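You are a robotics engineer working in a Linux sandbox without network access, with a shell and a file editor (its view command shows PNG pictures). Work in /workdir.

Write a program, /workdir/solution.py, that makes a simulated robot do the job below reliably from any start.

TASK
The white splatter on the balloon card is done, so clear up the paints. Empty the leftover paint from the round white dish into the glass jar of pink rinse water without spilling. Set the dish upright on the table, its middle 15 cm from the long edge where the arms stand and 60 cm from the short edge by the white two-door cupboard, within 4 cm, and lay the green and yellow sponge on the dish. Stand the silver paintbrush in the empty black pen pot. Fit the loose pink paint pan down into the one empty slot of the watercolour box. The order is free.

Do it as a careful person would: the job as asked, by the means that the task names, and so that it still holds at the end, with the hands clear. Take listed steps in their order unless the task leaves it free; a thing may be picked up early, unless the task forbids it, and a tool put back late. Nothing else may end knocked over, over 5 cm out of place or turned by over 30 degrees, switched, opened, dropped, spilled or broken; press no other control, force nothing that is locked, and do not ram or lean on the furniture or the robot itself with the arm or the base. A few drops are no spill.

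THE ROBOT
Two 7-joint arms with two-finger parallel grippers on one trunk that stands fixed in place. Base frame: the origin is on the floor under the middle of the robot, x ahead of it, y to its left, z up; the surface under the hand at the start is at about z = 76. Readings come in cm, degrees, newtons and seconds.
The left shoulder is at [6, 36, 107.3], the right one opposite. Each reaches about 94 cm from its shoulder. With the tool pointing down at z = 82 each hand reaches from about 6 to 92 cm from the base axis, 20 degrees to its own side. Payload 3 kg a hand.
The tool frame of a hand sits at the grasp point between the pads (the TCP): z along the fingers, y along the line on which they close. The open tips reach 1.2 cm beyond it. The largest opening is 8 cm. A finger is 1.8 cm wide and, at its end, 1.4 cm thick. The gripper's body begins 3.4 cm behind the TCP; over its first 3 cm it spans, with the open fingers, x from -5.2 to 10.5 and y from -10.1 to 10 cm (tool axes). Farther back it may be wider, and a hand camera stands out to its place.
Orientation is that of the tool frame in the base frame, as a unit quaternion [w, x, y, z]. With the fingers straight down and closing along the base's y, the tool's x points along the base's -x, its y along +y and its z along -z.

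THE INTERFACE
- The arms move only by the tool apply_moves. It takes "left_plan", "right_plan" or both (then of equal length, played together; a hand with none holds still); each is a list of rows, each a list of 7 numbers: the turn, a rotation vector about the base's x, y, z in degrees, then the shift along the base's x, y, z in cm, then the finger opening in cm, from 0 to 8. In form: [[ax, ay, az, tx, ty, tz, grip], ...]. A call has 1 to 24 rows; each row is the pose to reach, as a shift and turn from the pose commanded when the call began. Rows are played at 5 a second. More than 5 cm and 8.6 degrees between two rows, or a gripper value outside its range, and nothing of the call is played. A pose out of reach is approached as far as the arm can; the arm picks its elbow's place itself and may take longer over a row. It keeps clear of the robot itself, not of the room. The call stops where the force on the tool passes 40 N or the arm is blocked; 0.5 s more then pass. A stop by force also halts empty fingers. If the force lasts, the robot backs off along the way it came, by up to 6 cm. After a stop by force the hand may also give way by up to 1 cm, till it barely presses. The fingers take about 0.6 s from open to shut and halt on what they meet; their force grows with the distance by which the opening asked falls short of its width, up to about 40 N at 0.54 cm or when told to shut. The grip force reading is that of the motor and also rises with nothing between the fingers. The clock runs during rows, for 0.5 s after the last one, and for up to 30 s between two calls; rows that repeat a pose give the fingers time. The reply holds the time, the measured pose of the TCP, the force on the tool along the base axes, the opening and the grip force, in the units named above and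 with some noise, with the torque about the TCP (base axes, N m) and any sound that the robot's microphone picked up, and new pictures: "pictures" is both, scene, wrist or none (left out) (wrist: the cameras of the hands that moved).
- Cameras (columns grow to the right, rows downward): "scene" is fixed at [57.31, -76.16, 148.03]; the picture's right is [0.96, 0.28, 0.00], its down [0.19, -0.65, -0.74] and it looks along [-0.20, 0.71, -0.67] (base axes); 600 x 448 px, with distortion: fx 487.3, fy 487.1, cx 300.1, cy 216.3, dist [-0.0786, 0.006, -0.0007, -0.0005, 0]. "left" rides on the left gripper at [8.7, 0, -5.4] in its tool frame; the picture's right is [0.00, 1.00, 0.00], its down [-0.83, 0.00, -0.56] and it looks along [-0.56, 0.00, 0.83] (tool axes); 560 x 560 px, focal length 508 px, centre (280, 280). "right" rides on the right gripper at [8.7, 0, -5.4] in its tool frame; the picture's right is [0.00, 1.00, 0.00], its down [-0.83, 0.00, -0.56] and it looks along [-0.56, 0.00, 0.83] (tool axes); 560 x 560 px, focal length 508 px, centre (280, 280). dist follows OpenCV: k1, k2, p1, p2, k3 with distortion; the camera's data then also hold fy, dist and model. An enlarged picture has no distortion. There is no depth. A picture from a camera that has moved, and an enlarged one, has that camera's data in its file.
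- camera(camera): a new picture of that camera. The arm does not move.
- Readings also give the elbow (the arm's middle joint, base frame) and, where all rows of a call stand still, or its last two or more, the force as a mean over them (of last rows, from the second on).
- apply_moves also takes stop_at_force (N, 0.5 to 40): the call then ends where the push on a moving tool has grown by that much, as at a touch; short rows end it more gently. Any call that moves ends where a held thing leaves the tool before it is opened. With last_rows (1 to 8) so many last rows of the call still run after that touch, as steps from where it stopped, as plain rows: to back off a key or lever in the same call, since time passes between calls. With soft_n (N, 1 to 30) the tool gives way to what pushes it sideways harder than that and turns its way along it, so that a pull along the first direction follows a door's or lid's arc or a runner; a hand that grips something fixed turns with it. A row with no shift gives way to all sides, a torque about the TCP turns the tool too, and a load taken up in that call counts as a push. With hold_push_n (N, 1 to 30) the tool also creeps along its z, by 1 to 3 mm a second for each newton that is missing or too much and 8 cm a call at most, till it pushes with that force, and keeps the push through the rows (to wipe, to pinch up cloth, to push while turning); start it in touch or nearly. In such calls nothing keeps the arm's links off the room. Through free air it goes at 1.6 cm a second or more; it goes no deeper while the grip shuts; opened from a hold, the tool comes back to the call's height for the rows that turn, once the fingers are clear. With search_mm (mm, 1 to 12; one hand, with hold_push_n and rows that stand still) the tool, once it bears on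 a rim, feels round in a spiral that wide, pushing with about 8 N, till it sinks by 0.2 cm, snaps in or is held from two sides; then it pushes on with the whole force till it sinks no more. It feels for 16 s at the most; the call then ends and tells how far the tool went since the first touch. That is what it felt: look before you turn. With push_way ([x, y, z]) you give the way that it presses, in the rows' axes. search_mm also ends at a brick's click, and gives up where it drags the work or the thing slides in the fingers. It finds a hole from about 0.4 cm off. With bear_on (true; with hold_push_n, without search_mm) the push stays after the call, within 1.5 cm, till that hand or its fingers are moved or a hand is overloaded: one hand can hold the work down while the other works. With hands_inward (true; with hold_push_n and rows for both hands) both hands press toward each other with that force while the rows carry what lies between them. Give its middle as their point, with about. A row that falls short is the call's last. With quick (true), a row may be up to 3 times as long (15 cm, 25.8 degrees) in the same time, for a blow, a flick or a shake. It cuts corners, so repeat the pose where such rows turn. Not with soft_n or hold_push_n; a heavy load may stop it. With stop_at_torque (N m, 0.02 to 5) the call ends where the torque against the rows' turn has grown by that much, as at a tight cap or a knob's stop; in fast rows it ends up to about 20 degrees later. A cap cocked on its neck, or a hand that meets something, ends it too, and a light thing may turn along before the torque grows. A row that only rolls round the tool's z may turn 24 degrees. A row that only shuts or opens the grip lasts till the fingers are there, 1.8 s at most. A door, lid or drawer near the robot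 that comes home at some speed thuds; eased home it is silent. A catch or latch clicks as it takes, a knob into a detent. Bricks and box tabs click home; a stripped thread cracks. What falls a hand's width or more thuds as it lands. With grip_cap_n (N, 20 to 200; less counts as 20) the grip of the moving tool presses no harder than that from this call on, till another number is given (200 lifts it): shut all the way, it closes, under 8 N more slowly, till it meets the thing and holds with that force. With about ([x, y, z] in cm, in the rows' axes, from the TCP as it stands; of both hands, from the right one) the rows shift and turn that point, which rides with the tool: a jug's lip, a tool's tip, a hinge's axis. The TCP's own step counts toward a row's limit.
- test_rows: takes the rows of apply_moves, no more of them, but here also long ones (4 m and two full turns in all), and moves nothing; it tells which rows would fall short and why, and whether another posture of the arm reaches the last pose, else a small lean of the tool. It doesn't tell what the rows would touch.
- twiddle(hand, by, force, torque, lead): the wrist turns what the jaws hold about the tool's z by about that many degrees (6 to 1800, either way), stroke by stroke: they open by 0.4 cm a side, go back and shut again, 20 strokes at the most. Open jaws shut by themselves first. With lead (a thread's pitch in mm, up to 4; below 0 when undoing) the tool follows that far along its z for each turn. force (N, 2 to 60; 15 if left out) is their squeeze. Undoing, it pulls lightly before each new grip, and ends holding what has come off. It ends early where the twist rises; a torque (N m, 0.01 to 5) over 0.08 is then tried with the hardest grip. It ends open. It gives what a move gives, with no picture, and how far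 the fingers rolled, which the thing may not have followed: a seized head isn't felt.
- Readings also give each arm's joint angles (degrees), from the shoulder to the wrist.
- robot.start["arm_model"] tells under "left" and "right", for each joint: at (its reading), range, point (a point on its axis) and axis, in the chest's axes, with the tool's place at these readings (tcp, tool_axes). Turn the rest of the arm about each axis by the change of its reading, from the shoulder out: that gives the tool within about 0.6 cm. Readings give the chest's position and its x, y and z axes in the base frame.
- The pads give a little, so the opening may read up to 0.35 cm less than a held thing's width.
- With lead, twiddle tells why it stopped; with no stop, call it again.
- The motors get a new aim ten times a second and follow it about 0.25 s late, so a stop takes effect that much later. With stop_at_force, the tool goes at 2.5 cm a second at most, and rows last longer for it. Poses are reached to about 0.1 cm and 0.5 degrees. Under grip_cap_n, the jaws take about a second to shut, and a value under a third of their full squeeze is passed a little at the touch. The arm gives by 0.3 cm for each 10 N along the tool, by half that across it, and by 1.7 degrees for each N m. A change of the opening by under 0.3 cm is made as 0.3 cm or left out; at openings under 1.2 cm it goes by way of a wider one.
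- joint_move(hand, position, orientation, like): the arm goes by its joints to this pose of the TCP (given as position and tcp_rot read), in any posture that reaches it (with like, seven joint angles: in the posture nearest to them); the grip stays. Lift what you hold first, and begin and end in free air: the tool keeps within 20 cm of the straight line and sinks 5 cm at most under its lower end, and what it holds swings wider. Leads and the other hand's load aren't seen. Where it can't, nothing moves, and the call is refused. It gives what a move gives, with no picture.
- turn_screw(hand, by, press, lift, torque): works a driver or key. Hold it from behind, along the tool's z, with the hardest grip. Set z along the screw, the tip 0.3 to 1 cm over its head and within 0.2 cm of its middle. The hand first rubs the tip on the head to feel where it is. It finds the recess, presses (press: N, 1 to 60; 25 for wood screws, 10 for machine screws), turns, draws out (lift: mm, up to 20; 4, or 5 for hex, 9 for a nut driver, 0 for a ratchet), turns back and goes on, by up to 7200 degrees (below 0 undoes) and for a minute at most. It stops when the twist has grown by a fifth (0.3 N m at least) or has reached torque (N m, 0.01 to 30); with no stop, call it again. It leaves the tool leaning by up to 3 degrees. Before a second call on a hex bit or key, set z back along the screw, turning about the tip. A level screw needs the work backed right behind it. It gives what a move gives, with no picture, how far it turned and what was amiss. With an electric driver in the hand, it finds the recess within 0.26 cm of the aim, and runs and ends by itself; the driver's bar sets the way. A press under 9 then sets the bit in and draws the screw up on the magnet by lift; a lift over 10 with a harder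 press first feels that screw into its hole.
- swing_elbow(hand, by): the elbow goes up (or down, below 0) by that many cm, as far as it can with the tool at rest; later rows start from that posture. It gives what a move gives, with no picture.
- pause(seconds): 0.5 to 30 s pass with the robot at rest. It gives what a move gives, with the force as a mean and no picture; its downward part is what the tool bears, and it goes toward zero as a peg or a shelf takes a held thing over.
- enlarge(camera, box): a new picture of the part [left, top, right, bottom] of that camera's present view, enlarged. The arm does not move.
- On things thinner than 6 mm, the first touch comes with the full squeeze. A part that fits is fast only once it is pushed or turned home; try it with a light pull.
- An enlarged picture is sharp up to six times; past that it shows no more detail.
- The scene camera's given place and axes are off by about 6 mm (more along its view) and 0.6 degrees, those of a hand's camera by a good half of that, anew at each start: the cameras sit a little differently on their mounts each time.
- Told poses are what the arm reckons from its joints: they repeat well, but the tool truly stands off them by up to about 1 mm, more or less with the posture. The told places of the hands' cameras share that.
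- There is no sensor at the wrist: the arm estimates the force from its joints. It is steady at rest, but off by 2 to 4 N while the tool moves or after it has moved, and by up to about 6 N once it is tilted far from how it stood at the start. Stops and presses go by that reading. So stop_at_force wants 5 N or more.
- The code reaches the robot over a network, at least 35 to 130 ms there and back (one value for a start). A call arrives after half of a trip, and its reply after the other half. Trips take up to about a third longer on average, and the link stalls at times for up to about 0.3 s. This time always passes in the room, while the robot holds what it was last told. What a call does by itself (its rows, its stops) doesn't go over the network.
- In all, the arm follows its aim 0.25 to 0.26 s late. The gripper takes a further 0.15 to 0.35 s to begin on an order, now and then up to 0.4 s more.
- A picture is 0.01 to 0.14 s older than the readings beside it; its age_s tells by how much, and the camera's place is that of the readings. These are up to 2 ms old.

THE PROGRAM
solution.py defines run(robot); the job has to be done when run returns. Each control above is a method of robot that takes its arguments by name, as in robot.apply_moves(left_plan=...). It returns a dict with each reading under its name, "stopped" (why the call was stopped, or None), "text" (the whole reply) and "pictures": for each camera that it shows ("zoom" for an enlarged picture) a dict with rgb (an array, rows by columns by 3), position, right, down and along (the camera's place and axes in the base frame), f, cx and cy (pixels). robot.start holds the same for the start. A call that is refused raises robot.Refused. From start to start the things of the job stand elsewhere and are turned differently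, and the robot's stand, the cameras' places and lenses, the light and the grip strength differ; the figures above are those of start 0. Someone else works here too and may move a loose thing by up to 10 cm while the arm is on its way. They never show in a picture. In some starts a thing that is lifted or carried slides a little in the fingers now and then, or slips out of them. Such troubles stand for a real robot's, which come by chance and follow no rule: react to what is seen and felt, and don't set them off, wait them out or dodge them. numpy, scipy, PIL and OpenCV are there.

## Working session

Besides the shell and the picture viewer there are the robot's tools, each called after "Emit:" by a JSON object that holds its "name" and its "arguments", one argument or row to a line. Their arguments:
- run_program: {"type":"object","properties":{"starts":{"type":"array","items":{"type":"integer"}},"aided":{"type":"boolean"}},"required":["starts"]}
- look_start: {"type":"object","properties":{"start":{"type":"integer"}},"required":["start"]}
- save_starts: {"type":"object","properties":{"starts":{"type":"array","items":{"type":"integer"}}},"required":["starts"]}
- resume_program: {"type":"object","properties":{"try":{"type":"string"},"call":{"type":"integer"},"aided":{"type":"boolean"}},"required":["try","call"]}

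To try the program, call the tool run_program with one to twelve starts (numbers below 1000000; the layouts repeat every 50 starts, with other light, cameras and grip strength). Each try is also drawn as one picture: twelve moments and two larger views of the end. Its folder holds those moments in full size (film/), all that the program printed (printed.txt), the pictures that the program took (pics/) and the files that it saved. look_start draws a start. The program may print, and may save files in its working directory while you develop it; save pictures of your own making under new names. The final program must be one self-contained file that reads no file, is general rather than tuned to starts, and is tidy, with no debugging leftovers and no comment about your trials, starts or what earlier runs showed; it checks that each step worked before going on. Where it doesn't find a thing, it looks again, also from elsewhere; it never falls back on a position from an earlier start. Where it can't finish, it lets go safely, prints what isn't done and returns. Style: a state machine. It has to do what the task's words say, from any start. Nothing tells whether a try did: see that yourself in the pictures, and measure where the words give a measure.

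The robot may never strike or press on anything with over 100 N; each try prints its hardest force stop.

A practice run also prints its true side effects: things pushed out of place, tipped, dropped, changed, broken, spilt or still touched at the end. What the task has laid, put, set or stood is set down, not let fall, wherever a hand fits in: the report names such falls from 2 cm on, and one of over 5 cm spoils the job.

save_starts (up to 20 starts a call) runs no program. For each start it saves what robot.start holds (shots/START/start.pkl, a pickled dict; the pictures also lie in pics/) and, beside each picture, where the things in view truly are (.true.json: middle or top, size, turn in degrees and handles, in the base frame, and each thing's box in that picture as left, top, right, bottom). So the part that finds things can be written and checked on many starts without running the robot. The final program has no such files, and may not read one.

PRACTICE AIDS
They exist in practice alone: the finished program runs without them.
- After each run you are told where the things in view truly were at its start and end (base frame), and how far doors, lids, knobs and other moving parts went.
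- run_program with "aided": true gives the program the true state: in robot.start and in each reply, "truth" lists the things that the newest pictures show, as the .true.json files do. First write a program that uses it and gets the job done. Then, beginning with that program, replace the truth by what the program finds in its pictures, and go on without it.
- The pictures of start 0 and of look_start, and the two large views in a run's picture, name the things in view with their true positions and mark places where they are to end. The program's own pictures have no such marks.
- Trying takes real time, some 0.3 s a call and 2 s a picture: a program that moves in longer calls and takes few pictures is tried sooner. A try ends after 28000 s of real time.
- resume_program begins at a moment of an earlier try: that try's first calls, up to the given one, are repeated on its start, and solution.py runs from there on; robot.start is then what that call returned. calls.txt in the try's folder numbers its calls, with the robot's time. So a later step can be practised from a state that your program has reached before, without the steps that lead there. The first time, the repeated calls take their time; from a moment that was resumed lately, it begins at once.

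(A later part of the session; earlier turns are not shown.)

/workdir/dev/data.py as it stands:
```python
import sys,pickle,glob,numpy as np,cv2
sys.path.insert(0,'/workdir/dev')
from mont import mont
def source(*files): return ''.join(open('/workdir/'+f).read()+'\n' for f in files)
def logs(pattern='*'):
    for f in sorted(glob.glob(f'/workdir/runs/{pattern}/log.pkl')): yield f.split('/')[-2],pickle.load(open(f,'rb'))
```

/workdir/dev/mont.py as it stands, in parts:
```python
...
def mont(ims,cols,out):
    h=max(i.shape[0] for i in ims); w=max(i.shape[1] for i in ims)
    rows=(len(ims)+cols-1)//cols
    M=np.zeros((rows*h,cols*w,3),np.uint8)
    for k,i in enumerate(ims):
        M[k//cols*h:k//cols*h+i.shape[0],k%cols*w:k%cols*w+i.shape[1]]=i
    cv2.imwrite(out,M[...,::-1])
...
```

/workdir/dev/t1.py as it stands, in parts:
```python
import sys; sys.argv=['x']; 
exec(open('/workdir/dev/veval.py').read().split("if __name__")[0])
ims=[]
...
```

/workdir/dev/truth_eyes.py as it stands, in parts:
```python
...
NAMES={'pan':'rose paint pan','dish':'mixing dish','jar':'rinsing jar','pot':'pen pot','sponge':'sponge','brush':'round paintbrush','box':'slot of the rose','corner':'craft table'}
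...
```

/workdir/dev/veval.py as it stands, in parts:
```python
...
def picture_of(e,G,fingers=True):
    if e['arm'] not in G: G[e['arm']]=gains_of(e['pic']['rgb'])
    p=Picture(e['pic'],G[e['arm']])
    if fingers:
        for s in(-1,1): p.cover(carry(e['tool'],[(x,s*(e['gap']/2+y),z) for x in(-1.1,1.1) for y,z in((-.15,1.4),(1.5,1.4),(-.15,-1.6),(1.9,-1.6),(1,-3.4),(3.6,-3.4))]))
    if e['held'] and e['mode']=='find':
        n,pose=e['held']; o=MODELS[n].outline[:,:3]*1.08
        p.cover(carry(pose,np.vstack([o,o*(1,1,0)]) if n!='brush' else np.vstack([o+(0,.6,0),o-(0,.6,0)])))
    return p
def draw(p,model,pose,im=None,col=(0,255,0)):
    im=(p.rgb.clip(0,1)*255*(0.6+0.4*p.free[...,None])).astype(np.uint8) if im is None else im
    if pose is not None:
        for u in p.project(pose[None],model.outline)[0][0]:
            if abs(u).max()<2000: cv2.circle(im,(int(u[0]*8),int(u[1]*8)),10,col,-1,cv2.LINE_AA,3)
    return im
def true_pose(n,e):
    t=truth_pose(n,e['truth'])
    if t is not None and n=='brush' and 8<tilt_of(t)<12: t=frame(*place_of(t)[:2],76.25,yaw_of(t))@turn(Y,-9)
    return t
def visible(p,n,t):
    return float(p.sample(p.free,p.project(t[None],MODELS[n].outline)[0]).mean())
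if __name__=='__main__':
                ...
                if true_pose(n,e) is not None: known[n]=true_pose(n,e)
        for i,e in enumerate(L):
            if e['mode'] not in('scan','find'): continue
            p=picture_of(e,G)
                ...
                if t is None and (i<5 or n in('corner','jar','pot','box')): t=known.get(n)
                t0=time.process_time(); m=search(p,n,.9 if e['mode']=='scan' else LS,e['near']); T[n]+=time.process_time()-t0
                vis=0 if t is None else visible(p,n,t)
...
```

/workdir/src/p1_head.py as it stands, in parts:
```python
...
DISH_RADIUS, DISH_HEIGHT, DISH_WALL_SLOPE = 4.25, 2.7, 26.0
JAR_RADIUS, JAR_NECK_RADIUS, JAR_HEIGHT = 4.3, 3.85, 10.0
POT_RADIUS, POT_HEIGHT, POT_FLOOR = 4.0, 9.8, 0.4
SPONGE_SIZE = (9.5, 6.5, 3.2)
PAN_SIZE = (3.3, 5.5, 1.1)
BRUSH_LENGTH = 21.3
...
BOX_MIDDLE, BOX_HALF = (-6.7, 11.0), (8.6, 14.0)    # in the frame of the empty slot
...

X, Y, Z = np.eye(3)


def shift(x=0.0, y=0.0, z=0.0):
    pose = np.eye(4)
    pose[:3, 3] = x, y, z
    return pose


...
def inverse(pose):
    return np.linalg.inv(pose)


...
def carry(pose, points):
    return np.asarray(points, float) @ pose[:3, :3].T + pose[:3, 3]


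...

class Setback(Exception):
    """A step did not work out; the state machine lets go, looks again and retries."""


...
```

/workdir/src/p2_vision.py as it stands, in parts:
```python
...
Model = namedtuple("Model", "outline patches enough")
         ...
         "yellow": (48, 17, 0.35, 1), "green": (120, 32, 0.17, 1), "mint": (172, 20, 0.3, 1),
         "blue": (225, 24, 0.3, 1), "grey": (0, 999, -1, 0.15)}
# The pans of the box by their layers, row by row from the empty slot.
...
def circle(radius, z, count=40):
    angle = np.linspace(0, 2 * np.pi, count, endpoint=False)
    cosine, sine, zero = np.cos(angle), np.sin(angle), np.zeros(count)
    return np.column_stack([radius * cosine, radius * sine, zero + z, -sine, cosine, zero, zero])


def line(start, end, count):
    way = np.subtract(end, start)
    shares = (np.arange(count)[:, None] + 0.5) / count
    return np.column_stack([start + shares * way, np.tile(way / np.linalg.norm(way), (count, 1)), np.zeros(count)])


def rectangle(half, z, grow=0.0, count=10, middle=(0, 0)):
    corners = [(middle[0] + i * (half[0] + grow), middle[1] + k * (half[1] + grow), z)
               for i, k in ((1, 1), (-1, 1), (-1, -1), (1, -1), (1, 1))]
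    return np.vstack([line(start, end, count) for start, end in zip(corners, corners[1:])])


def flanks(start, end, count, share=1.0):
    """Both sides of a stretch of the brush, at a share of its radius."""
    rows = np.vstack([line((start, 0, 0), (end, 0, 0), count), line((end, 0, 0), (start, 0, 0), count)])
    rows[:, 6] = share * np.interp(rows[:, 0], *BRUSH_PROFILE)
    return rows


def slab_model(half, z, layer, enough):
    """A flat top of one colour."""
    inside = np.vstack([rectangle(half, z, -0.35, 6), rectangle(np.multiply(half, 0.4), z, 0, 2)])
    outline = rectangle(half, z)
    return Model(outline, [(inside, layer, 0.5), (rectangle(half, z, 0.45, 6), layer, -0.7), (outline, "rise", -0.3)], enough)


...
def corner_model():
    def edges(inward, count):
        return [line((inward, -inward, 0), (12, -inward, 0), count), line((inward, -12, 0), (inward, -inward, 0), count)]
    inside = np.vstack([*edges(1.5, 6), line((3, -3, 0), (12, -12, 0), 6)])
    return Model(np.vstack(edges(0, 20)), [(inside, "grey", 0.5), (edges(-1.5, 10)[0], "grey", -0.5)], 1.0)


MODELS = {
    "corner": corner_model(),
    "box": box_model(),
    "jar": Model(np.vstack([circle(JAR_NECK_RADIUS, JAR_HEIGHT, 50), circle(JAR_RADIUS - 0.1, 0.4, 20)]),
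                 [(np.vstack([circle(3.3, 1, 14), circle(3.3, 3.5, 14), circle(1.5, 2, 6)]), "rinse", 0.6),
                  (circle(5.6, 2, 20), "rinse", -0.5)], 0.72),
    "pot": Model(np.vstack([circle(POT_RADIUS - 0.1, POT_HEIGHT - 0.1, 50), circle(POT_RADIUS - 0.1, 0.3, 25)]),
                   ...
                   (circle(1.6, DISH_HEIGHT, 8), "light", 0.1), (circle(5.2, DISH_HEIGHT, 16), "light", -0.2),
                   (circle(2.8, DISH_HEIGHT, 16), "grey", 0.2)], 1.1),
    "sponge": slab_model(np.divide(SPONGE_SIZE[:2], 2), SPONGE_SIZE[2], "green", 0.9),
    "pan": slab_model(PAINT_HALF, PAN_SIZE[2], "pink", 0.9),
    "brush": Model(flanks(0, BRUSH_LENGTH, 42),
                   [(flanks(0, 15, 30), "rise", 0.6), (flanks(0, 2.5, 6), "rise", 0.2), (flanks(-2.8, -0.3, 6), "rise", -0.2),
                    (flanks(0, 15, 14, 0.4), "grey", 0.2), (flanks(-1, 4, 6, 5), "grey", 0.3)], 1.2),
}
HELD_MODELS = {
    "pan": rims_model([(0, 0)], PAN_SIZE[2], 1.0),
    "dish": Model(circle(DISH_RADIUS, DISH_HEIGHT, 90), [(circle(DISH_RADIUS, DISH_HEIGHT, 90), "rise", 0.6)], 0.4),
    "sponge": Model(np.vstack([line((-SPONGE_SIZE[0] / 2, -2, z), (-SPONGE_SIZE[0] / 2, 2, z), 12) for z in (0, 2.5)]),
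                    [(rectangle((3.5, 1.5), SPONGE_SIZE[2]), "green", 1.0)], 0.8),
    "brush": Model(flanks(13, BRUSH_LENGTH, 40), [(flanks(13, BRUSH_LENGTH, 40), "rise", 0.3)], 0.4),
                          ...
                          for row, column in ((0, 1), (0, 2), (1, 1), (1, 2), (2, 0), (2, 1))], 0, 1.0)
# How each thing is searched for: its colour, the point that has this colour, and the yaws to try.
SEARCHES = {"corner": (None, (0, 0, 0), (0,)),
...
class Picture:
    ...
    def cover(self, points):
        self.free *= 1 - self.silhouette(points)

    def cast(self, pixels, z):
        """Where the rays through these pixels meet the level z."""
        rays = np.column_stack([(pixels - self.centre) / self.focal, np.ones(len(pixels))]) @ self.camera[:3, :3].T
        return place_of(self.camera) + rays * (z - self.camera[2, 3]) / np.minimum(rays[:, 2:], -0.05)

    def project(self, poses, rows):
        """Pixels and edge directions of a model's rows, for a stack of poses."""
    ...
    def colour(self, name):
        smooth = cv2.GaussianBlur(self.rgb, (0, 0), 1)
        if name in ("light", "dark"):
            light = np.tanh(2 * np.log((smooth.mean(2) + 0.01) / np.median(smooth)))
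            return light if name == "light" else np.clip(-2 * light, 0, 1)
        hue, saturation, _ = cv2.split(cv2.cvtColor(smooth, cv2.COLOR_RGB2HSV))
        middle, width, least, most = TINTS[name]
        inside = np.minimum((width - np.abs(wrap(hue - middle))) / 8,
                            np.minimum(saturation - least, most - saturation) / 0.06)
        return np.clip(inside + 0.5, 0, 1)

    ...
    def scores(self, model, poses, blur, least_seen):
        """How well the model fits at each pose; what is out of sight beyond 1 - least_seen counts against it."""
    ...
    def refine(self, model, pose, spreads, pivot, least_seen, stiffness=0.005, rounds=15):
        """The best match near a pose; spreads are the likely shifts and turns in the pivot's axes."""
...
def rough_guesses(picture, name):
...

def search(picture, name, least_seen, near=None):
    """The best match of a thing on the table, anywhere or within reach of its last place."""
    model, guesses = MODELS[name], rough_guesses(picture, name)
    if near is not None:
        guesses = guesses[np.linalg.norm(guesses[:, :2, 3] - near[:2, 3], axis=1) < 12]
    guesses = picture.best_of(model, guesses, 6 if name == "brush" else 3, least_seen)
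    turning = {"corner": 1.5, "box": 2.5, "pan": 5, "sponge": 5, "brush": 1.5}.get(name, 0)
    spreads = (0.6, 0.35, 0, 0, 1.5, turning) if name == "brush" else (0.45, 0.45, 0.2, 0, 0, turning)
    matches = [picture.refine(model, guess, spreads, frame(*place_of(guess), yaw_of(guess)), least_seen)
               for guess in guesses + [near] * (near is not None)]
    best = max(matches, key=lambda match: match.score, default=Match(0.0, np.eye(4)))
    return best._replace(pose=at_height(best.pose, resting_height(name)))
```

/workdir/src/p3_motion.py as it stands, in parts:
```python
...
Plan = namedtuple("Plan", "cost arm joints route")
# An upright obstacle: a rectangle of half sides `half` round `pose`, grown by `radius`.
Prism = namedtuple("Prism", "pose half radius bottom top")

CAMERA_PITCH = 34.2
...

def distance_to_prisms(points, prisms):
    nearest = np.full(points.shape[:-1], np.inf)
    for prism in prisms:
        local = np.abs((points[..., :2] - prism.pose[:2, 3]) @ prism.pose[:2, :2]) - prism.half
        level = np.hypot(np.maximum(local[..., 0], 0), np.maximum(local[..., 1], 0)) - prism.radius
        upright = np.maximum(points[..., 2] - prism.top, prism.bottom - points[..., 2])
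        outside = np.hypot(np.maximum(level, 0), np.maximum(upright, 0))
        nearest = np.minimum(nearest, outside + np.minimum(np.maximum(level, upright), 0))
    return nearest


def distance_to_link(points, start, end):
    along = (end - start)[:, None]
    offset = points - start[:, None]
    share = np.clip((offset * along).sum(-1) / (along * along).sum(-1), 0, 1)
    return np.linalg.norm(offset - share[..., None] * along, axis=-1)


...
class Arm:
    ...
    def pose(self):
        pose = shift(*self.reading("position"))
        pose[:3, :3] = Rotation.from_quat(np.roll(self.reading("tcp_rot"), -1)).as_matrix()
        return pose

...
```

```bash
cd /workdir; sed -i 's/p.sample(p.free,p.project(t\[None\],MODELS\[n\].outline)\[0\])/cv2.remap(p.free,p.project(t[None],MODELS[n].outline)[0],None,1)/' dev/veval.py; sed -i 's/>\.7)/>.9-.2*mode)/g; s/vis>\.85/vis>.9/' dev/veval.py
export OMP_NUM_THREADS=1 OPENBLAS_NUM_THREADS=1; time (python3 dev/veval.py '01[35]*' corner,box,jar,pot a > /tmp/a.txt 2>&1 &  python3 dev/veval.py '01[35]*' dish,sponge,pan,brush b > /tmp/b.txt 2>&1; wait); cat /tmp/a.txt /tmp/b.txt
```

```text
corner enough 1.0 cpu/pic 0.21
   scan good 15 of 22 score [1.12 1.12 1.17 1.27] err [0.4  0.5  0.52] ang [0.13 0.54] false [1.17 1.18 1.18 1.18 1.19]
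box enough 1.25 cpu/pic 0.28
   scan good 9 of 9 score [1.7  1.71 1.74 1.76] err [0.35 0.96 1.13] ang [0.37 0.84] false [0.51 0.54 0.84 0.87 1.08]
jar enough 0.72 cpu/pic 0.25
   scan good 18 of 18 score [0.86 0.95 1.06 1.35] err [0.41 0.62 0.89] ang [0. 0.] false [0.55 0.61 0.62 0.63 0.65]
pot enough 0.85 cpu/pic 0.28
   scan good 19 of 19 score [1.02 1.04 1.1  1.18] err [0.35 0.73 0.82] ang [0. 0.] false [0.6  0.6  0.61 0.62 0.66]
   find good 12 of 12 score [1.05 1.08 1.17 1.28] err [0.4  0.61 0.72] ang [0. 0.] false []
bad 18
dish enough 1.1 cpu/pic 0.46
   scan good 14 of 14 score [1.86 1.88 1.89 1.94] err [0.41 0.6  0.72] ang [0. 0.] false [1.17 1.18 1.27 1.31 1.34]
   find good 46 of 46 score [1.44 1.52 1.72 1.96] err [0.32 0.75 0.78] ang [0. 0.] false []
sponge enough 0.9 cpu/pic 0.22
   scan good 12 of 12 score [1.25 1.29 1.42 1.49] err [0.27 0.65 0.68] ang [0.26 0.97] false [0.73 0.73 0.73 0.76 0.83]
   find good 24 of 24 score [1.1  1.15 1.24 1.32] err [0.37 0.52 0.55] ang [0.19 0.53] false []
pan enough 0.9 cpu/pic 0.21
   scan good 18 of 18 score [1.52 1.53 1.58 1.65] err [0.37 0.64 0.66] ang [0.31 0.94] false [0.95 0.96 0.96 0.96 1.41]
   find good 35 of 35 score [1.53 1.56 1.6  1.64] err [0.37 0.48 0.61] ang [0.2  0.89] false []
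brush enough 1.2 cpu/pic 0.79
   scan good 9 of 12 score [1.87 1.87 1.92 1.96] err [0.33 0.78 0.79] ang [0.53 0.75] false [1.86 1.87 1.87 1.87 1.87]
   find good 22 of 26 score [1.69 1.78 1.89 2.18] err [0.51 0.81 0.86] ang [0.42 0.62] false [1.66 1.81 1.93 1.95]
bad 68
real	3m49.001s
user	4m21.928s
sys	0m2.903s
```

```bash
cd /workdir; export OMP_NUM_THREADS=1 OPENBLAS_NUM_THREADS=1; sed -i 's/^"dish"/"dish"/' src/p2_vision.py; python3 - <<'E'
p='/workdir/src/p2_vision.py'; s=open(p).read()
s=s.replace('"grey", 0.2)], 1.1)','"grey", 0.2)], 1.4)').replace('"green", 0.9)','"green", 0.95)').replace('"pink", 0.9)','"pink", 1.2)').replace('"grey", 0.3)], 1.2)','"grey", 0.3)], 1.5)')
open(p,'w').write(s)
E
(python3 dev/veval.py '015*' corner,pan a > /tmp/a.txt 2>&1 &  python3 dev/veval.py '015*' brush b > /tmp/b.txt 2>&1; wait); cat /tmp/a.txt /tmp/b.txt
```

```text
corner enough 1.0 cpu/pic 0.21
   scan good 11 of 17 score [1.12 1.12 1.15 1.27] err [0.4  0.49 0.5 ] ang [0.15 0.4 ] false [1.17 1.18 1.18 1.18 1.19]
pan enough 1.2 cpu/pic 0.24
   scan good 11 of 11 score [1.53 1.54 1.59 1.65] err [0.4  0.62 0.62] ang [0.3  0.94] false [0.93 0.96 0.96 0.96 1.41]
   find good 27 of 27 score [1.53 1.56 1.6  1.64] err [0.36 0.51 0.61] ang [0.2  0.89] false []
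bad 15
brush enough 1.5 cpu/pic 0.87
   scan good 7 of 8 score [1.88 1.88 1.92 1.96] err [0.33 0.71 0.77] ang [0.53 0.75] false [1.82 1.83 1.83 1.87 1.87]
   find good 16 of 16 score [1.69 1.75 1.88 1.96] err [0.51 0.82 0.86] ang [0.43 0.56] false []
bad 14
```

View /workdir/view/a.png

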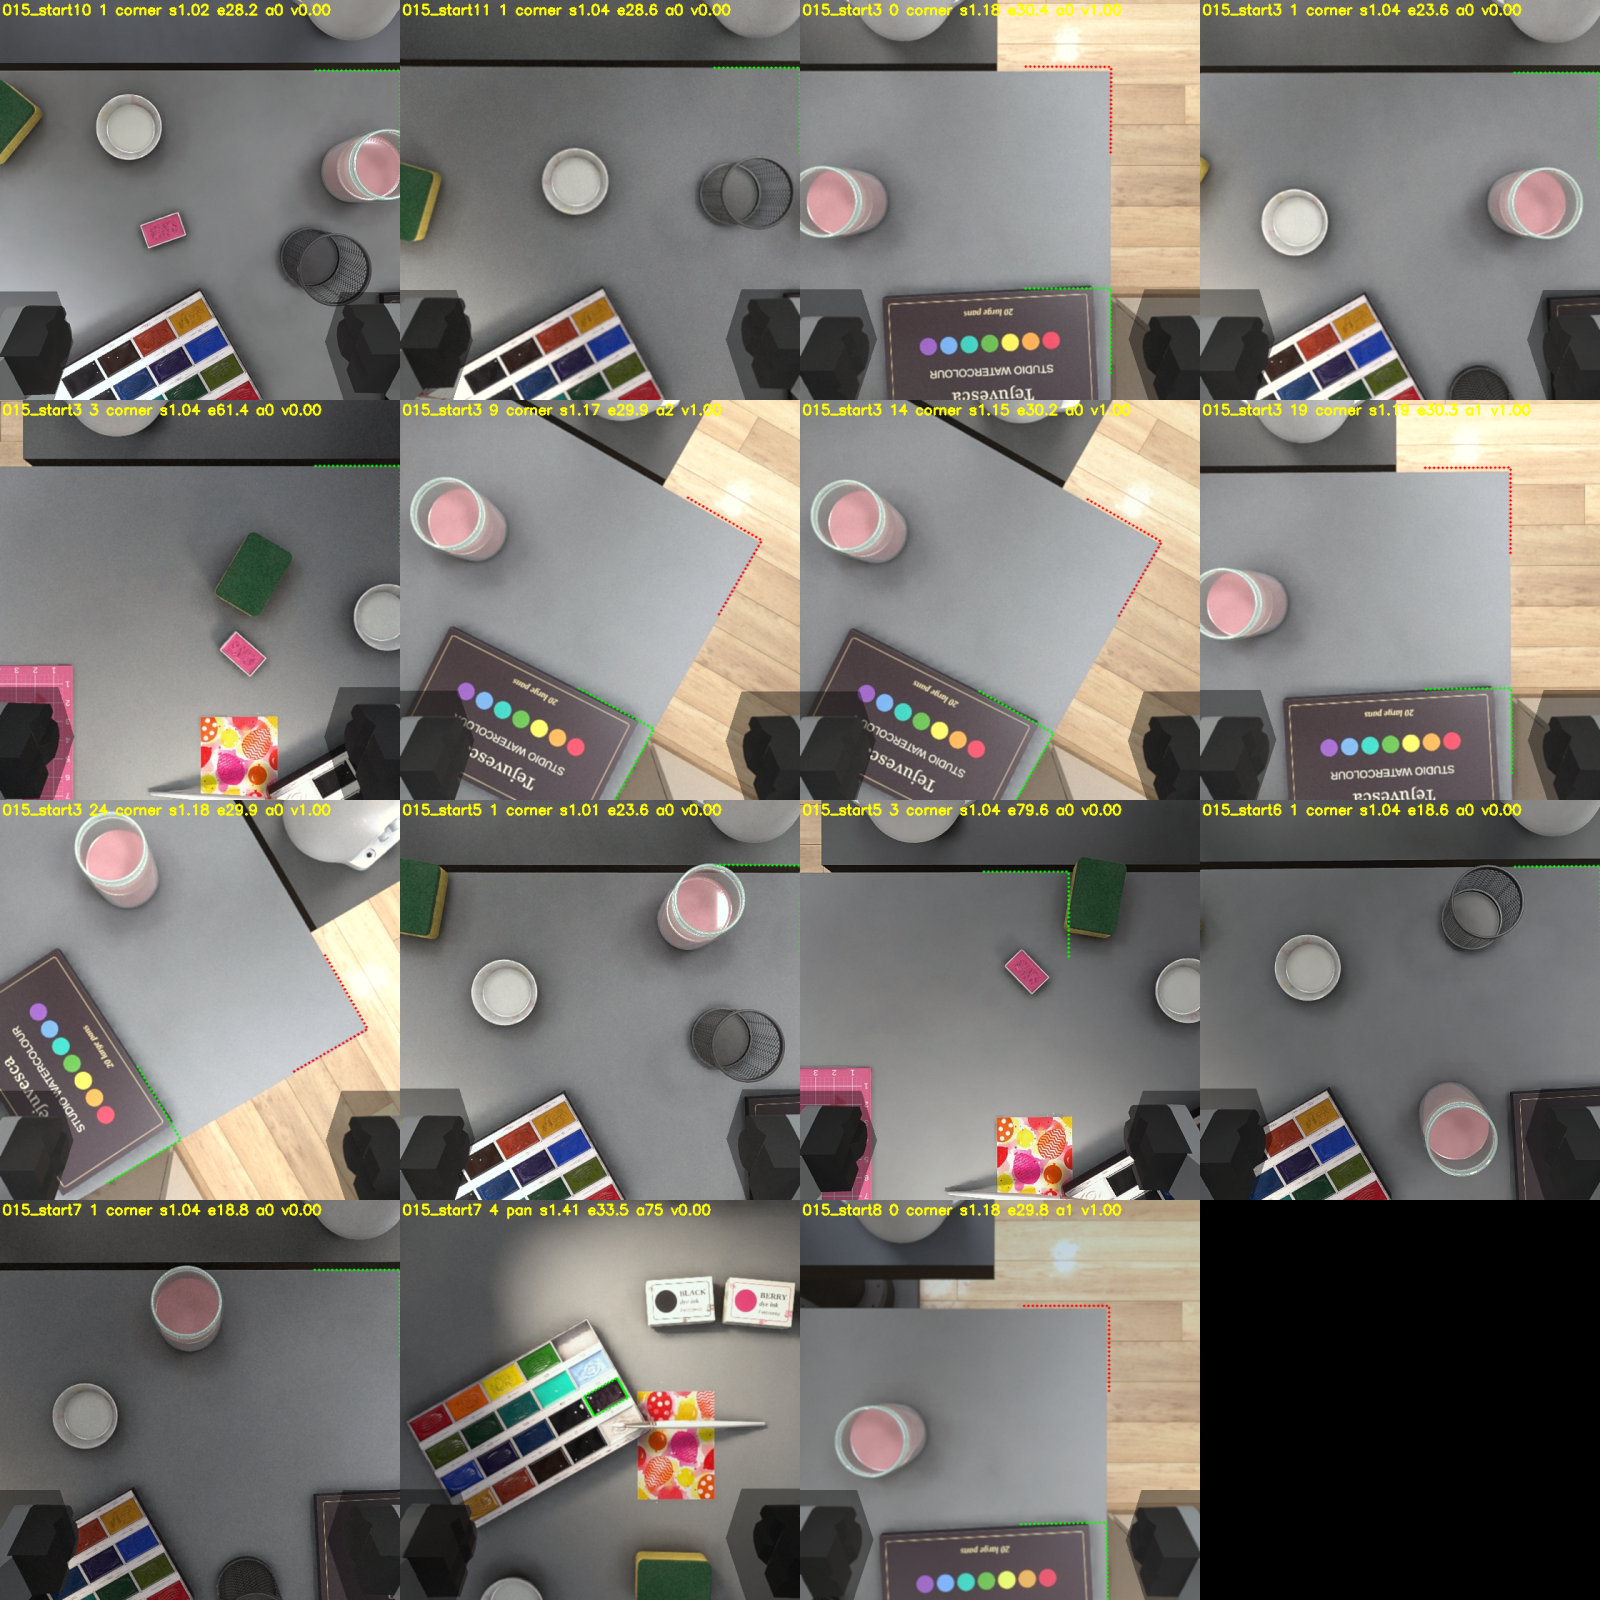

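View /workdir/view/b.png

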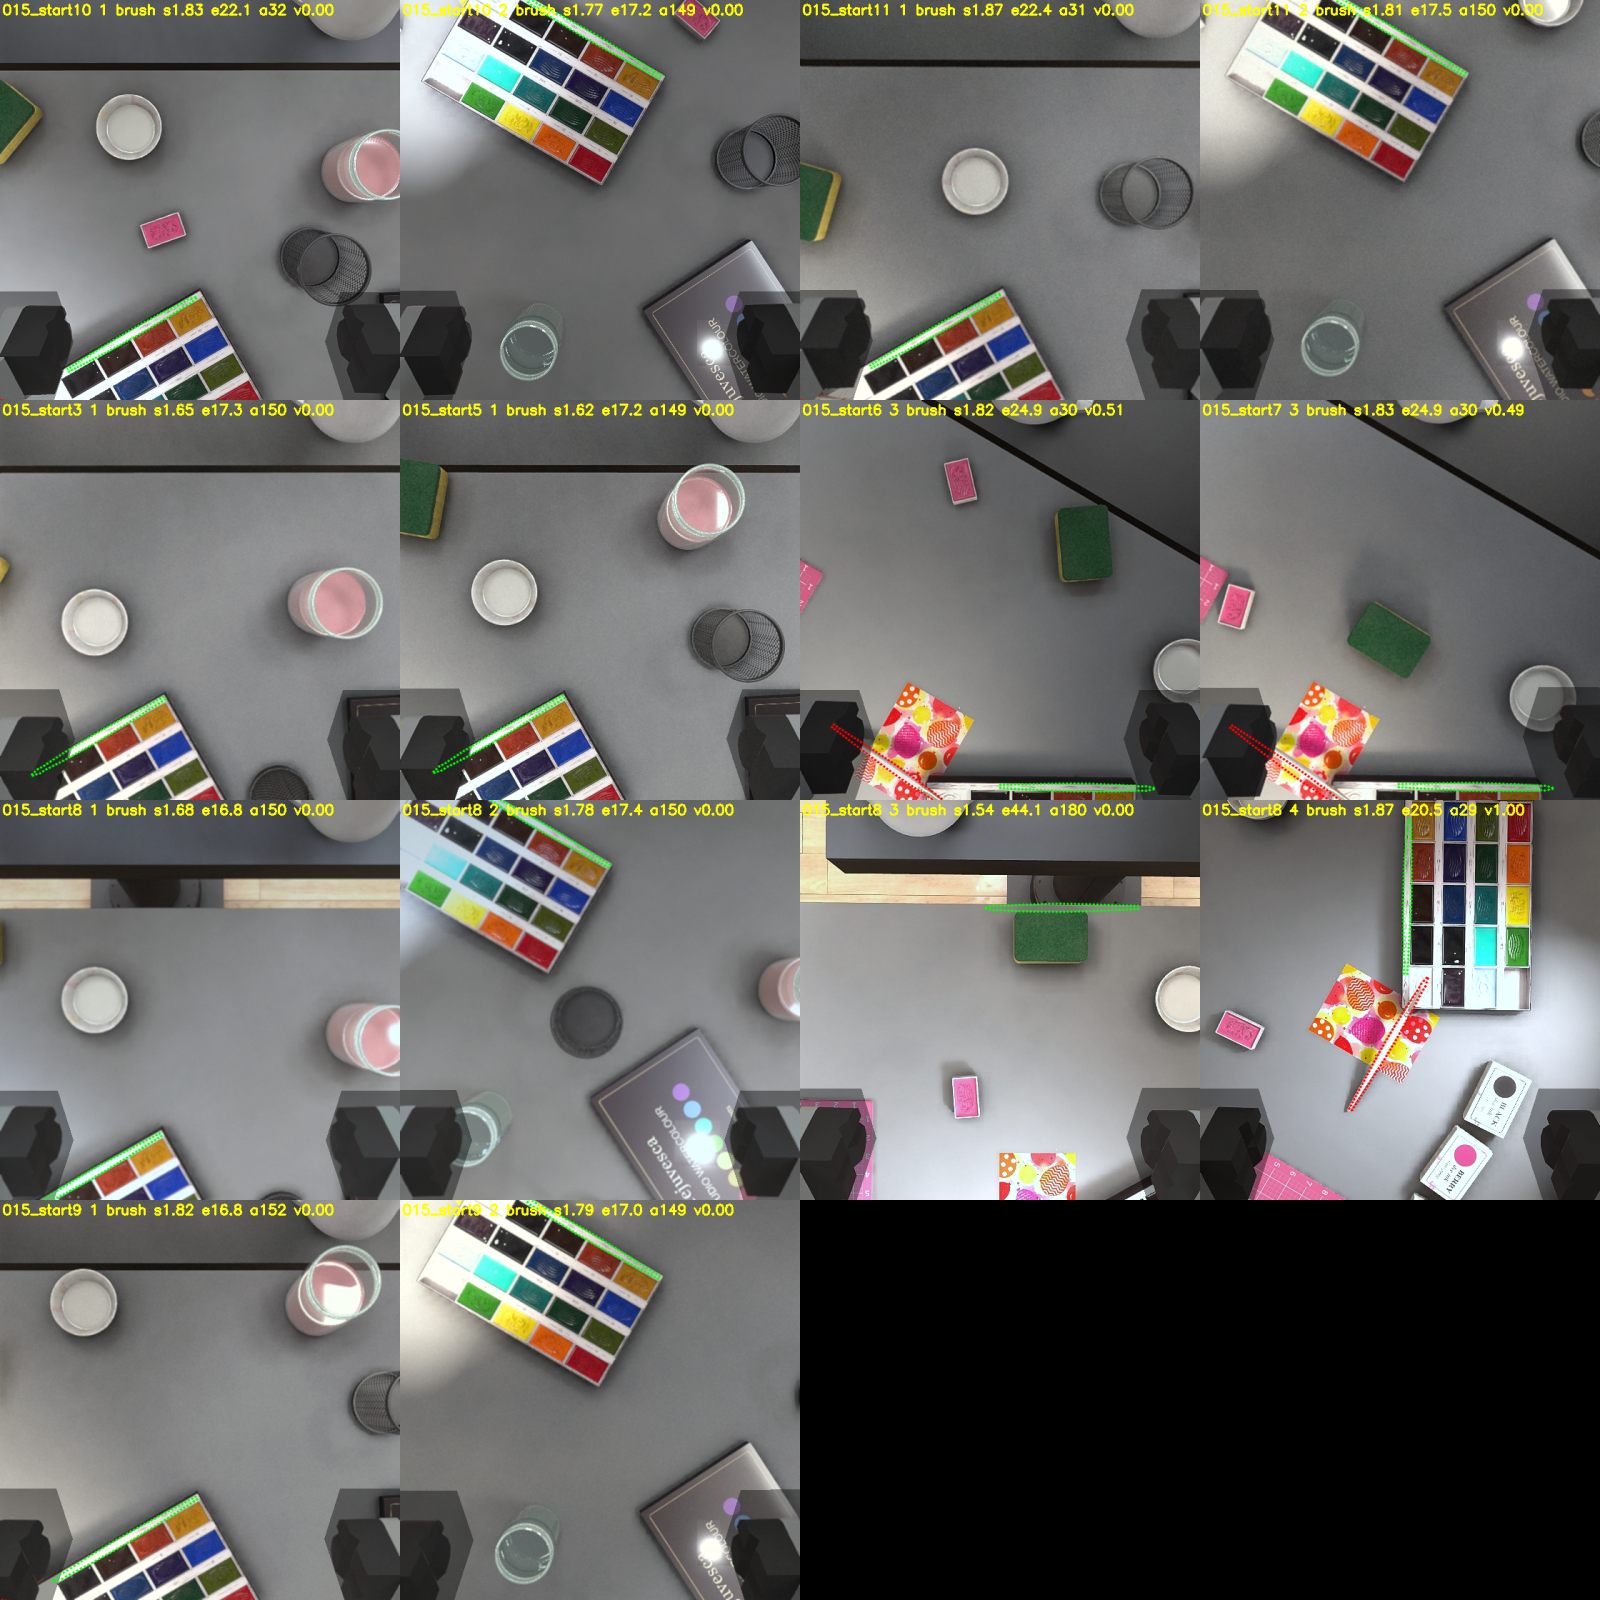

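```bash
cd /workdir; export OMP_NUM_THREADS=1 OPENBLAS_NUM_THREADS=1; python3 - <<'E'
p='/workdir/src/p2_vision.py'; s=open(p).read()
s=s.replace('''"blue": (225, 24, 0.3, 1), "grey"''','''"blue": (225, 24, 0.3, 1), "wood": (34, 22, 0.12, 0.6), "grey"''')
s=s.replace('''    return Model(np.vstack(edges(0, 20)), [(inside, "grey", 0.5), (edges(-1.5, 10)[0], "grey", -0.5)], 1.0)''',
'''    return Model(np.vstack(edges(0, 20)), [(inside, "grey", 0.4), (inside, "wood", -0.4), (edges(-1.5, 10)[0], "wood", 0.4),
                                           (line((-1.2, -3.5, 0), (-1.2, 0, 0), 8), "wood", 0.5)], 1.65)''')
s=s.replace('''def slab_model(half, z, layer, enough):''','''def slab_model(half, z, layer, darkness, enough):''')
s=s.replace('''    return Model(outline, [(inside, layer, 0.5), (rectangle(half, z, 0.45, 6), layer, -0.7), (outline, "rise", -0.3)], enough)''',
'''    return Model(outline, [(inside, layer, 0.5), (rectangle(half, z, 0.45, 6), layer, -0.7),
                           (inside, "dark", darkness), (outline, "rise", -0.3)], enough)''')
s=s.replace('"green", 0.95)','"green", 0.1, 1.0)').replace('"pink", 1.2)','"pink", -0.5, 1.15)')
s=s.replace('''(flanks(-1, 4, 6, 5), "grey", 0.3)], 1.5)''','''(flanks(-1, 4, 6, 5), "grey", 0.3),
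                    (flanks(0, 12, 14, 3), "dark", -0.5)], 1.4)''')
s=s.replace('''def search(picture, name, least_seen, near=None):
    """The best match of a thing on the table, anywhere or within reach of its last place."""
    model, guesses = MODELS[name], rough_guesses(picture, name)
''','''def search(picture, name, least_seen, taken, near=None):
    """The best match of a thing on the table outside the taken prisms, anywhere or near its last place."""
    model, guesses = MODELS[name], rough_guesses(picture, name)
    guesses = guesses[distance_to_prisms((guesses @ (5.0 * (name == "brush"), 0, 0, 1))[:, :3], taken) > 0]
''')
open(p,'w').write(s)
p='/workdir/src/p3_motion.py'; s=open(p).read()
a=s.index('def distance_to_prisms'); b=s.index('def distance_to_link'); fn=s[a:b]; s=s[:a]+s[b:]
pr='''# An upright obstacle: a rectangle of half sides `half` round `pose`, grown by `radius`.
Prism = namedtuple("Prism", "pose half radius bottom top")
'''
s=s.replace(pr,''); open(p,'w').write(s)
p='/workdir/src/p1_head.py'; s=open(p).read()
s=s.replace('X, Y, Z = np.eye(3)\n','X, Y, Z = np.eye(3)\n'+pr.replace('An upright obstacle','An upright body')).replace('class Setback',fn+'class Setback'); open(p,'w').write(s)
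p='/workdir/dev/veval.py'; s=open(p).read()
s=s.replace("m=search(p,n,.9 if e['mode']=='scan' else LS,e['near'])","m=search(p,n,.9 if e['mode']=='scan' else LS,[Prism(BOX@shift(*BOX_MIDDLE),BOX_HALF,1,70,90)] if n=='brush' else [],e['near'])")
s=s.replace("        for i,e in enumerate(L):\n            if e['mode'] not","        BOX=[q for q in(true_pose('box',e) for e in L) if q is not None][0]\n        for i,e in enumerate(L):\n            if e['mode'] not")
s=s.replace('>.9-.2*mode','>.9-.5*mode')
open(p,'w').write(s)
E
(python3 dev/veval.py '01[35]*' corner,pan,jar a > /tmp/a.txt 2>&1 &  python3 dev/veval.py '01[35]*' brush,box b > /tmp/b.txt 2>&1; wait); cat /tmp/a.txt /tmp/b.txt
```

```text
corner enough 1.65 cpu/pic 0.27
   scan good 22 of 22 score [1.84 1.87 1.96 2.07] err [0.4  0.54 0.58] ang [0.14 0.41] false [1.43 1.45 1.49 1.5  1.58]
pan enough 1.15 cpu/pic 0.27
   scan good 18 of 18 score [1.18 1.4  1.58 1.65] err [0.37 0.65 0.68] ang [0.32 0.94] false [0.84 0.85 0.85 0.86 0.88]
   find good 36 of 36 score [1.22 1.53 1.58 1.61] err [0.37 0.55 0.62] ang [0.19 0.89] false []
jar enough 0.72 cpu/pic 0.25
   scan good 18 of 18 score [0.86 0.95 1.06 1.35] err [0.41 0.62 0.89] ang [0. 0.] false [0.55 0.61 0.62 0.63 0.65]
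   find good 12 of 12 score [0.6  0.62 0.7  0.8 ] err [0.3  0.47 0.5 ] ang [0. 0.] false []
bad 0
brush enough 1.4 cpu/pic 0.92
   scan good 12 of 12 score [1.67 1.67 1.7  1.85] err [0.3  0.95 1.1 ] ang [0.53 1.22] false [1.29 1.3  1.33 1.36 1.42]
   find good 22 of 26 score [1.43 1.53 1.63 2.13] err [0.46 0.81 0.86] ang [0.46 1.67] false [1.42 1.48 1.68 1.7 ]
box enough 1.25 cpu/pic 0.27
   scan good 9 of 9 score [1.7  1.71 1.74 1.76] err [0.35 0.96 1.13] ang [0.37 0.84] false [0.51 0.54 0.84 0.87 1.08]
bad 5
```

```bash
cd /workdir; export OMP_NUM_THREADS=1 OPENBLAS_NUM_THREADS=1; sed -i 's/np.clip(-2 \* light, 0, 1)/np.clip(-2 - light \/ 0.3, 0, 1)/' src/p2_vision.py; cat > dev/t1.py <<'E'
import sys; sys.argv=['x']; 
exec(open('/workdir/dev/veval.py').read().split("if __name__")[0])
ims=[]
for r,L in logs('015*'):
    G={}
    for e in L[:5]: picture_of(e,G)
    e=[e for e in L if e['mode']=='find' and e['name']=='jar'][0]; p=picture_of(e,G); m=search(p,'jar',.6,[],e['near'])
    ims.append(cv2.resize(draw(p,MODELS['jar'],m.pose),(400,400),interpolation=cv2.INTER_AREA))
    hsv=cv2.cvtColor(cv2.GaussianBlur(p.rgb,(0,0),1),cv2.COLOR_RGB2HSV)
    out=[]
    for rad,z in((3.85,10),(3.7,10),(3.55,10),(3.85,9.5),(3.85,9)):
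        px=p.project(m.pose[None],circle(rad,z,60))[0]; v=cv2.remap(hsv,px,None,0)[0]; ok=cv2.remap(p.free,px,None,0)[0]>0
        rise=p.scores(Model(circle(rad,z,60),[(circle(rad,z,60),'rise',1000)],0),m.pose[None],2,.5)[0]/1000
        out.append((np.median(v[ok],0).round(2).tolist(),round(float(rise),2)))
    print(r,round(m.score,2),[round(float(p.scores(Model(MODELS['jar'].outline[:1],[(q[0],q[1],1000)],0),m.pose[None],2,.6)[0])/1000,2) for q in MODELS['jar'].patches],[('%.0f %.2f'%tuple(o[0][:2]),o[1]) for o in out])
mont(ims,4,'view/a.png')
E
python3 dev/t1.py
```

```text
015_start10 0.7 [0.84, 0.54] [('145 0.03', 0.42), ('153 0.09', -0.03), ('149 0.10', -0.18), ('148 0.09', -0.06), ('145 0.08', -0.03)]
015_start11 0.68 [0.82, 0.58] [('150 0.03', 0.49), ('147 0.08', 0.13), ('147 0.10', -0.24), ('147 0.09', -0.0), ('137 0.08', -0.23)]
015_start3 0.73 [0.83, 0.46] [('149 0.08', 0.12), ('150 0.09', -0.02), ('108 0.06', -0.27), ('144 0.08', 0.03), ('139 0.07', 0.09)]
015_start5 0.73 [0.86, 0.51] [('198 0.04', 0.28), ('162 0.09', 0.04), ('161 0.11', -0.16), ('161 0.10', -0.03), ('159 0.09', -0.0)]
015_start6 0.66 [0.82, 0.58] [('146 0.09', 0.1), ('150 0.10', 0.03), ('136 0.06', -0.34), ('147 0.08', 0.08), ('133 0.07', 0.06)]
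015_start7 0.8 [0.79, 0.42] [('147 0.04', 0.24), ('154 0.08', 0.26), ('156 0.11', -0.16), ('155 0.10', -0.01), ('148 0.08', -0.01)]
015_start8 0.63 [0.79, 0.54] [('161 0.08', 0.45), ('160 0.11', -0.05), ('152 0.09', -0.26), ('156 0.09', -0.13), ('156 0.08', 0.14)]
015_start9 0.69 [0.77, 0.31] [('131 0.07', 0.01), ('142 0.09', 0.02), ('149 0.15', -0.07), ('129 0.07', 0.1), ('132 0.07', -0.07)]
```

View /workdir/view/a.png

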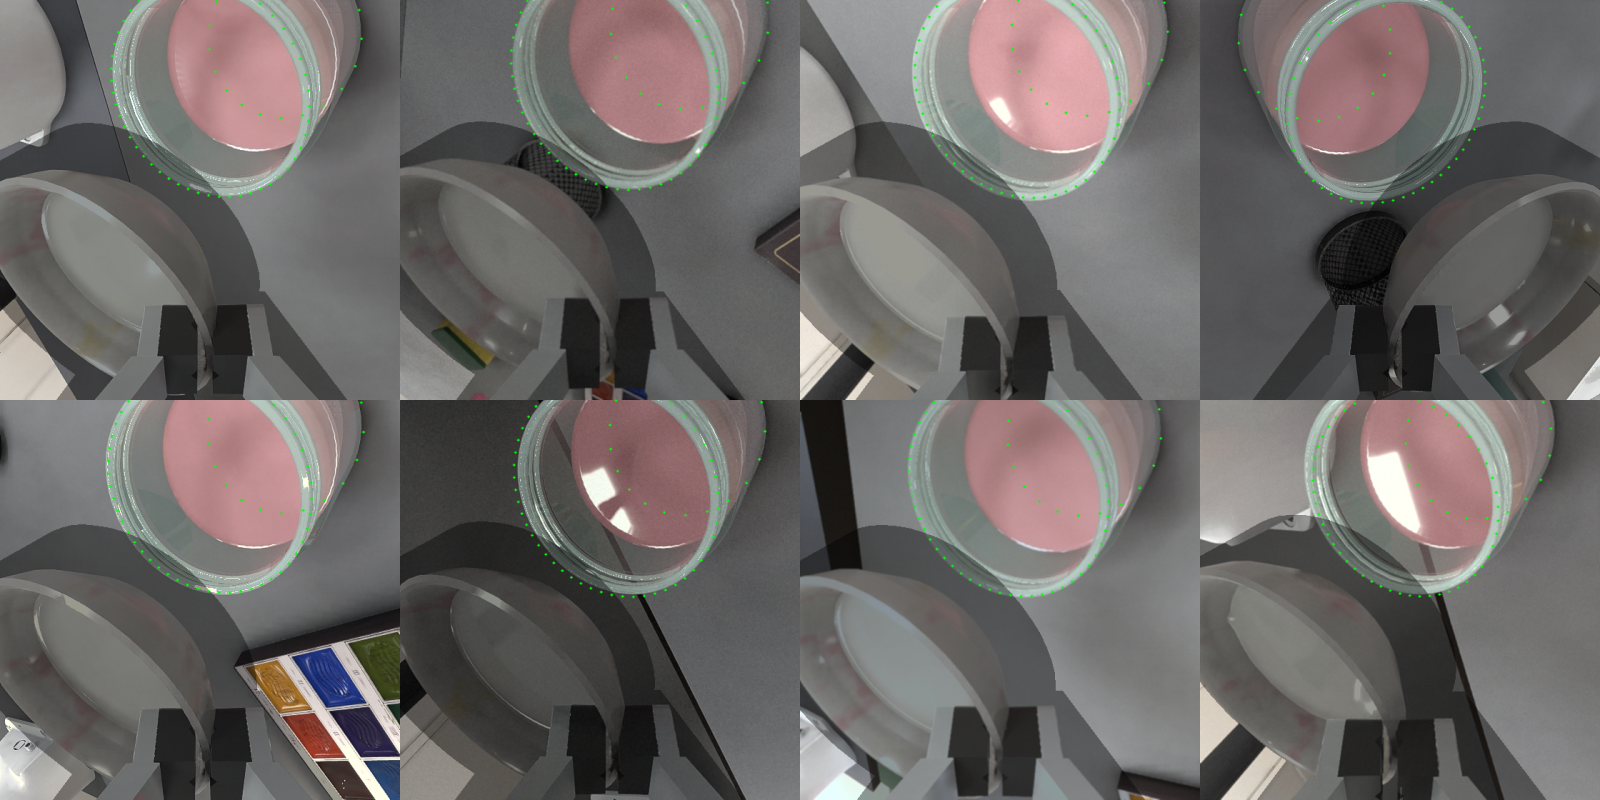

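```bash
cd /workdir; export OMP_NUM_THREADS=1 OPENBLAS_NUM_THREADS=1; python3 - <<'E'
p='/workdir/src/p2_vision.py'; s=open(p).read()
s=s.replace('''"rinse", 0.6),
                  (circle(5.6, 2, 20), "rinse", -0.5)], 0.72)''','''"rinse", 1.0),
                  (circle(5.6, 2, 20), "rinse", -0.5), (circle(3.68, 9.7, 30), "glass", 0.4)], 1.05)''')
s=s.replace('''"wood": (34, 22, 0.12, 0.6), "grey"''','''"glass": (150, 40, 0.02, 0.25), "wood": (34, 22, 0.12, 0.6),
         "grey"''')
s=s.replace('''# How each thing is searched''','''# Points whose hull holds a thing, or a finger beside the middle of its pad.
BODIES = {"pan": list(product((-1.7, 1.7), (-2.8, 2.8), (0, PAN_SIZE[2]))),
          "sponge": list(product((-4.9, 4.9), (-3.4, 3.4), (0, SPONGE_SIZE[2]))),
          "brush": list(product((0, BRUSH_LENGTH), (-0.6, 0.6), (-0.6, 0.6))),
          "dish": np.vstack([circle(4.5, DISH_HEIGHT), circle(3.3, 0)])[:, :3],
          "jar": np.vstack([circle(4.6, JAR_HEIGHT), circle(4.6, 0)])[:, :3],
          "pot": np.vstack([circle(4.3, POT_HEIGHT), circle(4.3, 0)])[:, :3]}
FINGER = np.array([(x, y, z) for x in (-1.1, 1.1)
                   for y, z in ((-0.15, 1.4), (1.5, 1.4), (-0.15, -1.6), (1.9, -1.6), (1, -3.4), (3.6, -3.4))])
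# How each thing is searched''')
open(p,'w').write(s)
p='/workdir/dev/veval.py'; s=open(p).read()
a=s.index("        n,pose=e['held']"); b=s.index("    return p\n")
s=s[:a]+"        p.cover(carry(e['held'][1],BODIES[e['held'][0]]))\n"+s[b:]
open(p,'w').write(s)
E
cat > dev/t2.py <<'E'
import sys; A=sys.argv; sys.argv=['x']; 
exec(open('/workdir/dev/veval.py').read().split("if __name__")[0])
ims={n:[] for n in HELD_MODELS}; R={n:[] for n in HELD_MODELS}
for r,L in logs(A[1]):
    G={}
    for e in L[:5]: picture_of(e,G)
    for i,e in enumerate(L):
        if e['mode']!='held': continue
        n=e['name']; p=picture_of(e,G); ex=e['near']
        m=p.refine(HELD_MODELS[n],ex,(.35,.3,.35,2,4,2),e['tool'],.3)
        x=[x for x in e['truth'] if x['name'].startswith(NAMES[n]) and 'centre' in x]
        mid={'pan':(0,0,.55),'dish':(0,0,1.35),'sponge':(0,0,1.6),'brush':(BRUSH_LENGTH/2,0,0)}[n]
        d=(np.array(x[0]['centre'])-carry(m.pose,mid))@e['tool'][:3,:3] if x else np.zeros(3)*np.nan
        rv=Rotation.from_matrix((inverse(e['tool'])@m.pose@inverse(ex)@e['tool'])[:3,:3]).as_rotvec(degrees=True)
        R[n].append([m.score,*d,*rv]); 
        im=draw(p,HELD_MODELS[n],m.pose); cv2.putText(im,f'{r} {i} s{m.score:.2f} {d} {rv.round(0)}',(3,20),0,.55,(255,255,0),2); ims[n].append((m.score,cv2.resize(im,(400,400),interpolation=cv2.INTER_AREA)))
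for n in R:
    a=np.array(R[n]); print(n,len(a),'score',np.percentile(a[:,0],[0,10,50,100]),'mean',np.nanmean(a[:,1:],0),'sd',np.nanstd(a[:,1:],0),'max',np.nanmax(abs(a[:,1:]),0))
out=[]
for n in R:
    v=sorted(ims[n],key=lambda q:q[0]); out+=[v[k][1] for k in(0,1,len(v)//2)]
mont([out[k] for k in(0,3,6,9,1,4,7,10,2,5,8,11)],4,'view/a.png')
E
(python3 dev/veval.py '01[35]*' jar,pan,brush b > /tmp/b.txt 2>&1 &  python3 dev/t2.py '01[35]*' > /tmp/a.txt 2>&1; wait); cat /tmp/a.txt /tmp/b.txt
```

```text
pan 17 score [2.14 2.2  2.36 2.53] mean [-0.19 -0.06  0.12 -0.2  -0.4  -0.19] sd [0.28 0.21 0.29 0.39 1.85 0.42] max [0.65 0.5  0.67 0.7  6.22 0.76]
dish 53 score [0.21 0.43 0.83 1.28] mean [-0.04  0.02 -0.18 -0.85 -0.34 -0.  ] sd [0.23 0.23 0.21 1.26 1.29 0.83] max [0.64 0.45 0.49 3.36 6.94 2.1 ]
sponge 24 score [1.71 1.72 1.75 1.82] mean [ 0.26 -0.04 -0.37 -0.05 -0.48  0.33] sd [0.13 0.11 0.11 0.53 1.03 0.54] max [0.5  0.29 0.63 1.02 2.13 1.48]
brush 26 score [0.41 0.47 0.66 1.05] mean [ 0.11 -0.06 -0.2   0.06 -0.11  0.11] sd [0.44 0.23 0.29 0.46 3.81 0.59] max [1.04 0.52 0.73 1.35 8.01 1.5 ]
jar enough 1.05 cpu/pic 0.36
   scan good 18 of 18 score [1.36 1.52 1.72 2.09] err [0.49 0.64 0.76] ang [0. 0.] false [0.68 0.69 0.72 0.75 0.78]
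   find good 12 of 12 score [1.39 1.41 1.48 1.56] err [0.29 0.41 0.45] ang [0. 0.] false []
pan enough 1.15 cpu/pic 0.28
   scan good 18 of 18 score [1.52 1.53 1.58 1.65] err [0.37 0.64 0.66] ang [0.31 0.94] false [0.94 0.95 0.96 0.96 0.96]
   find good 36 of 36 score [1.27 1.55 1.6  1.64] err [0.37 0.53 0.61] ang [0.21 0.89] false []
brush enough 1.4 cpu/pic 0.89
   scan good 12 of 12 score [1.86 1.86 1.91 1.96] err [0.33 0.78 0.79] ang [0.55 1.2 ] false [1.46 1.47 1.49 1.51 1.54]
   find good 20 of 26 score [1.5  1.64 1.73 2.18] err [0.57 1.07 1.17] ang [0.4  1.74] false [1.7  1.75 1.79 1.83 1.84]
bad 25
```

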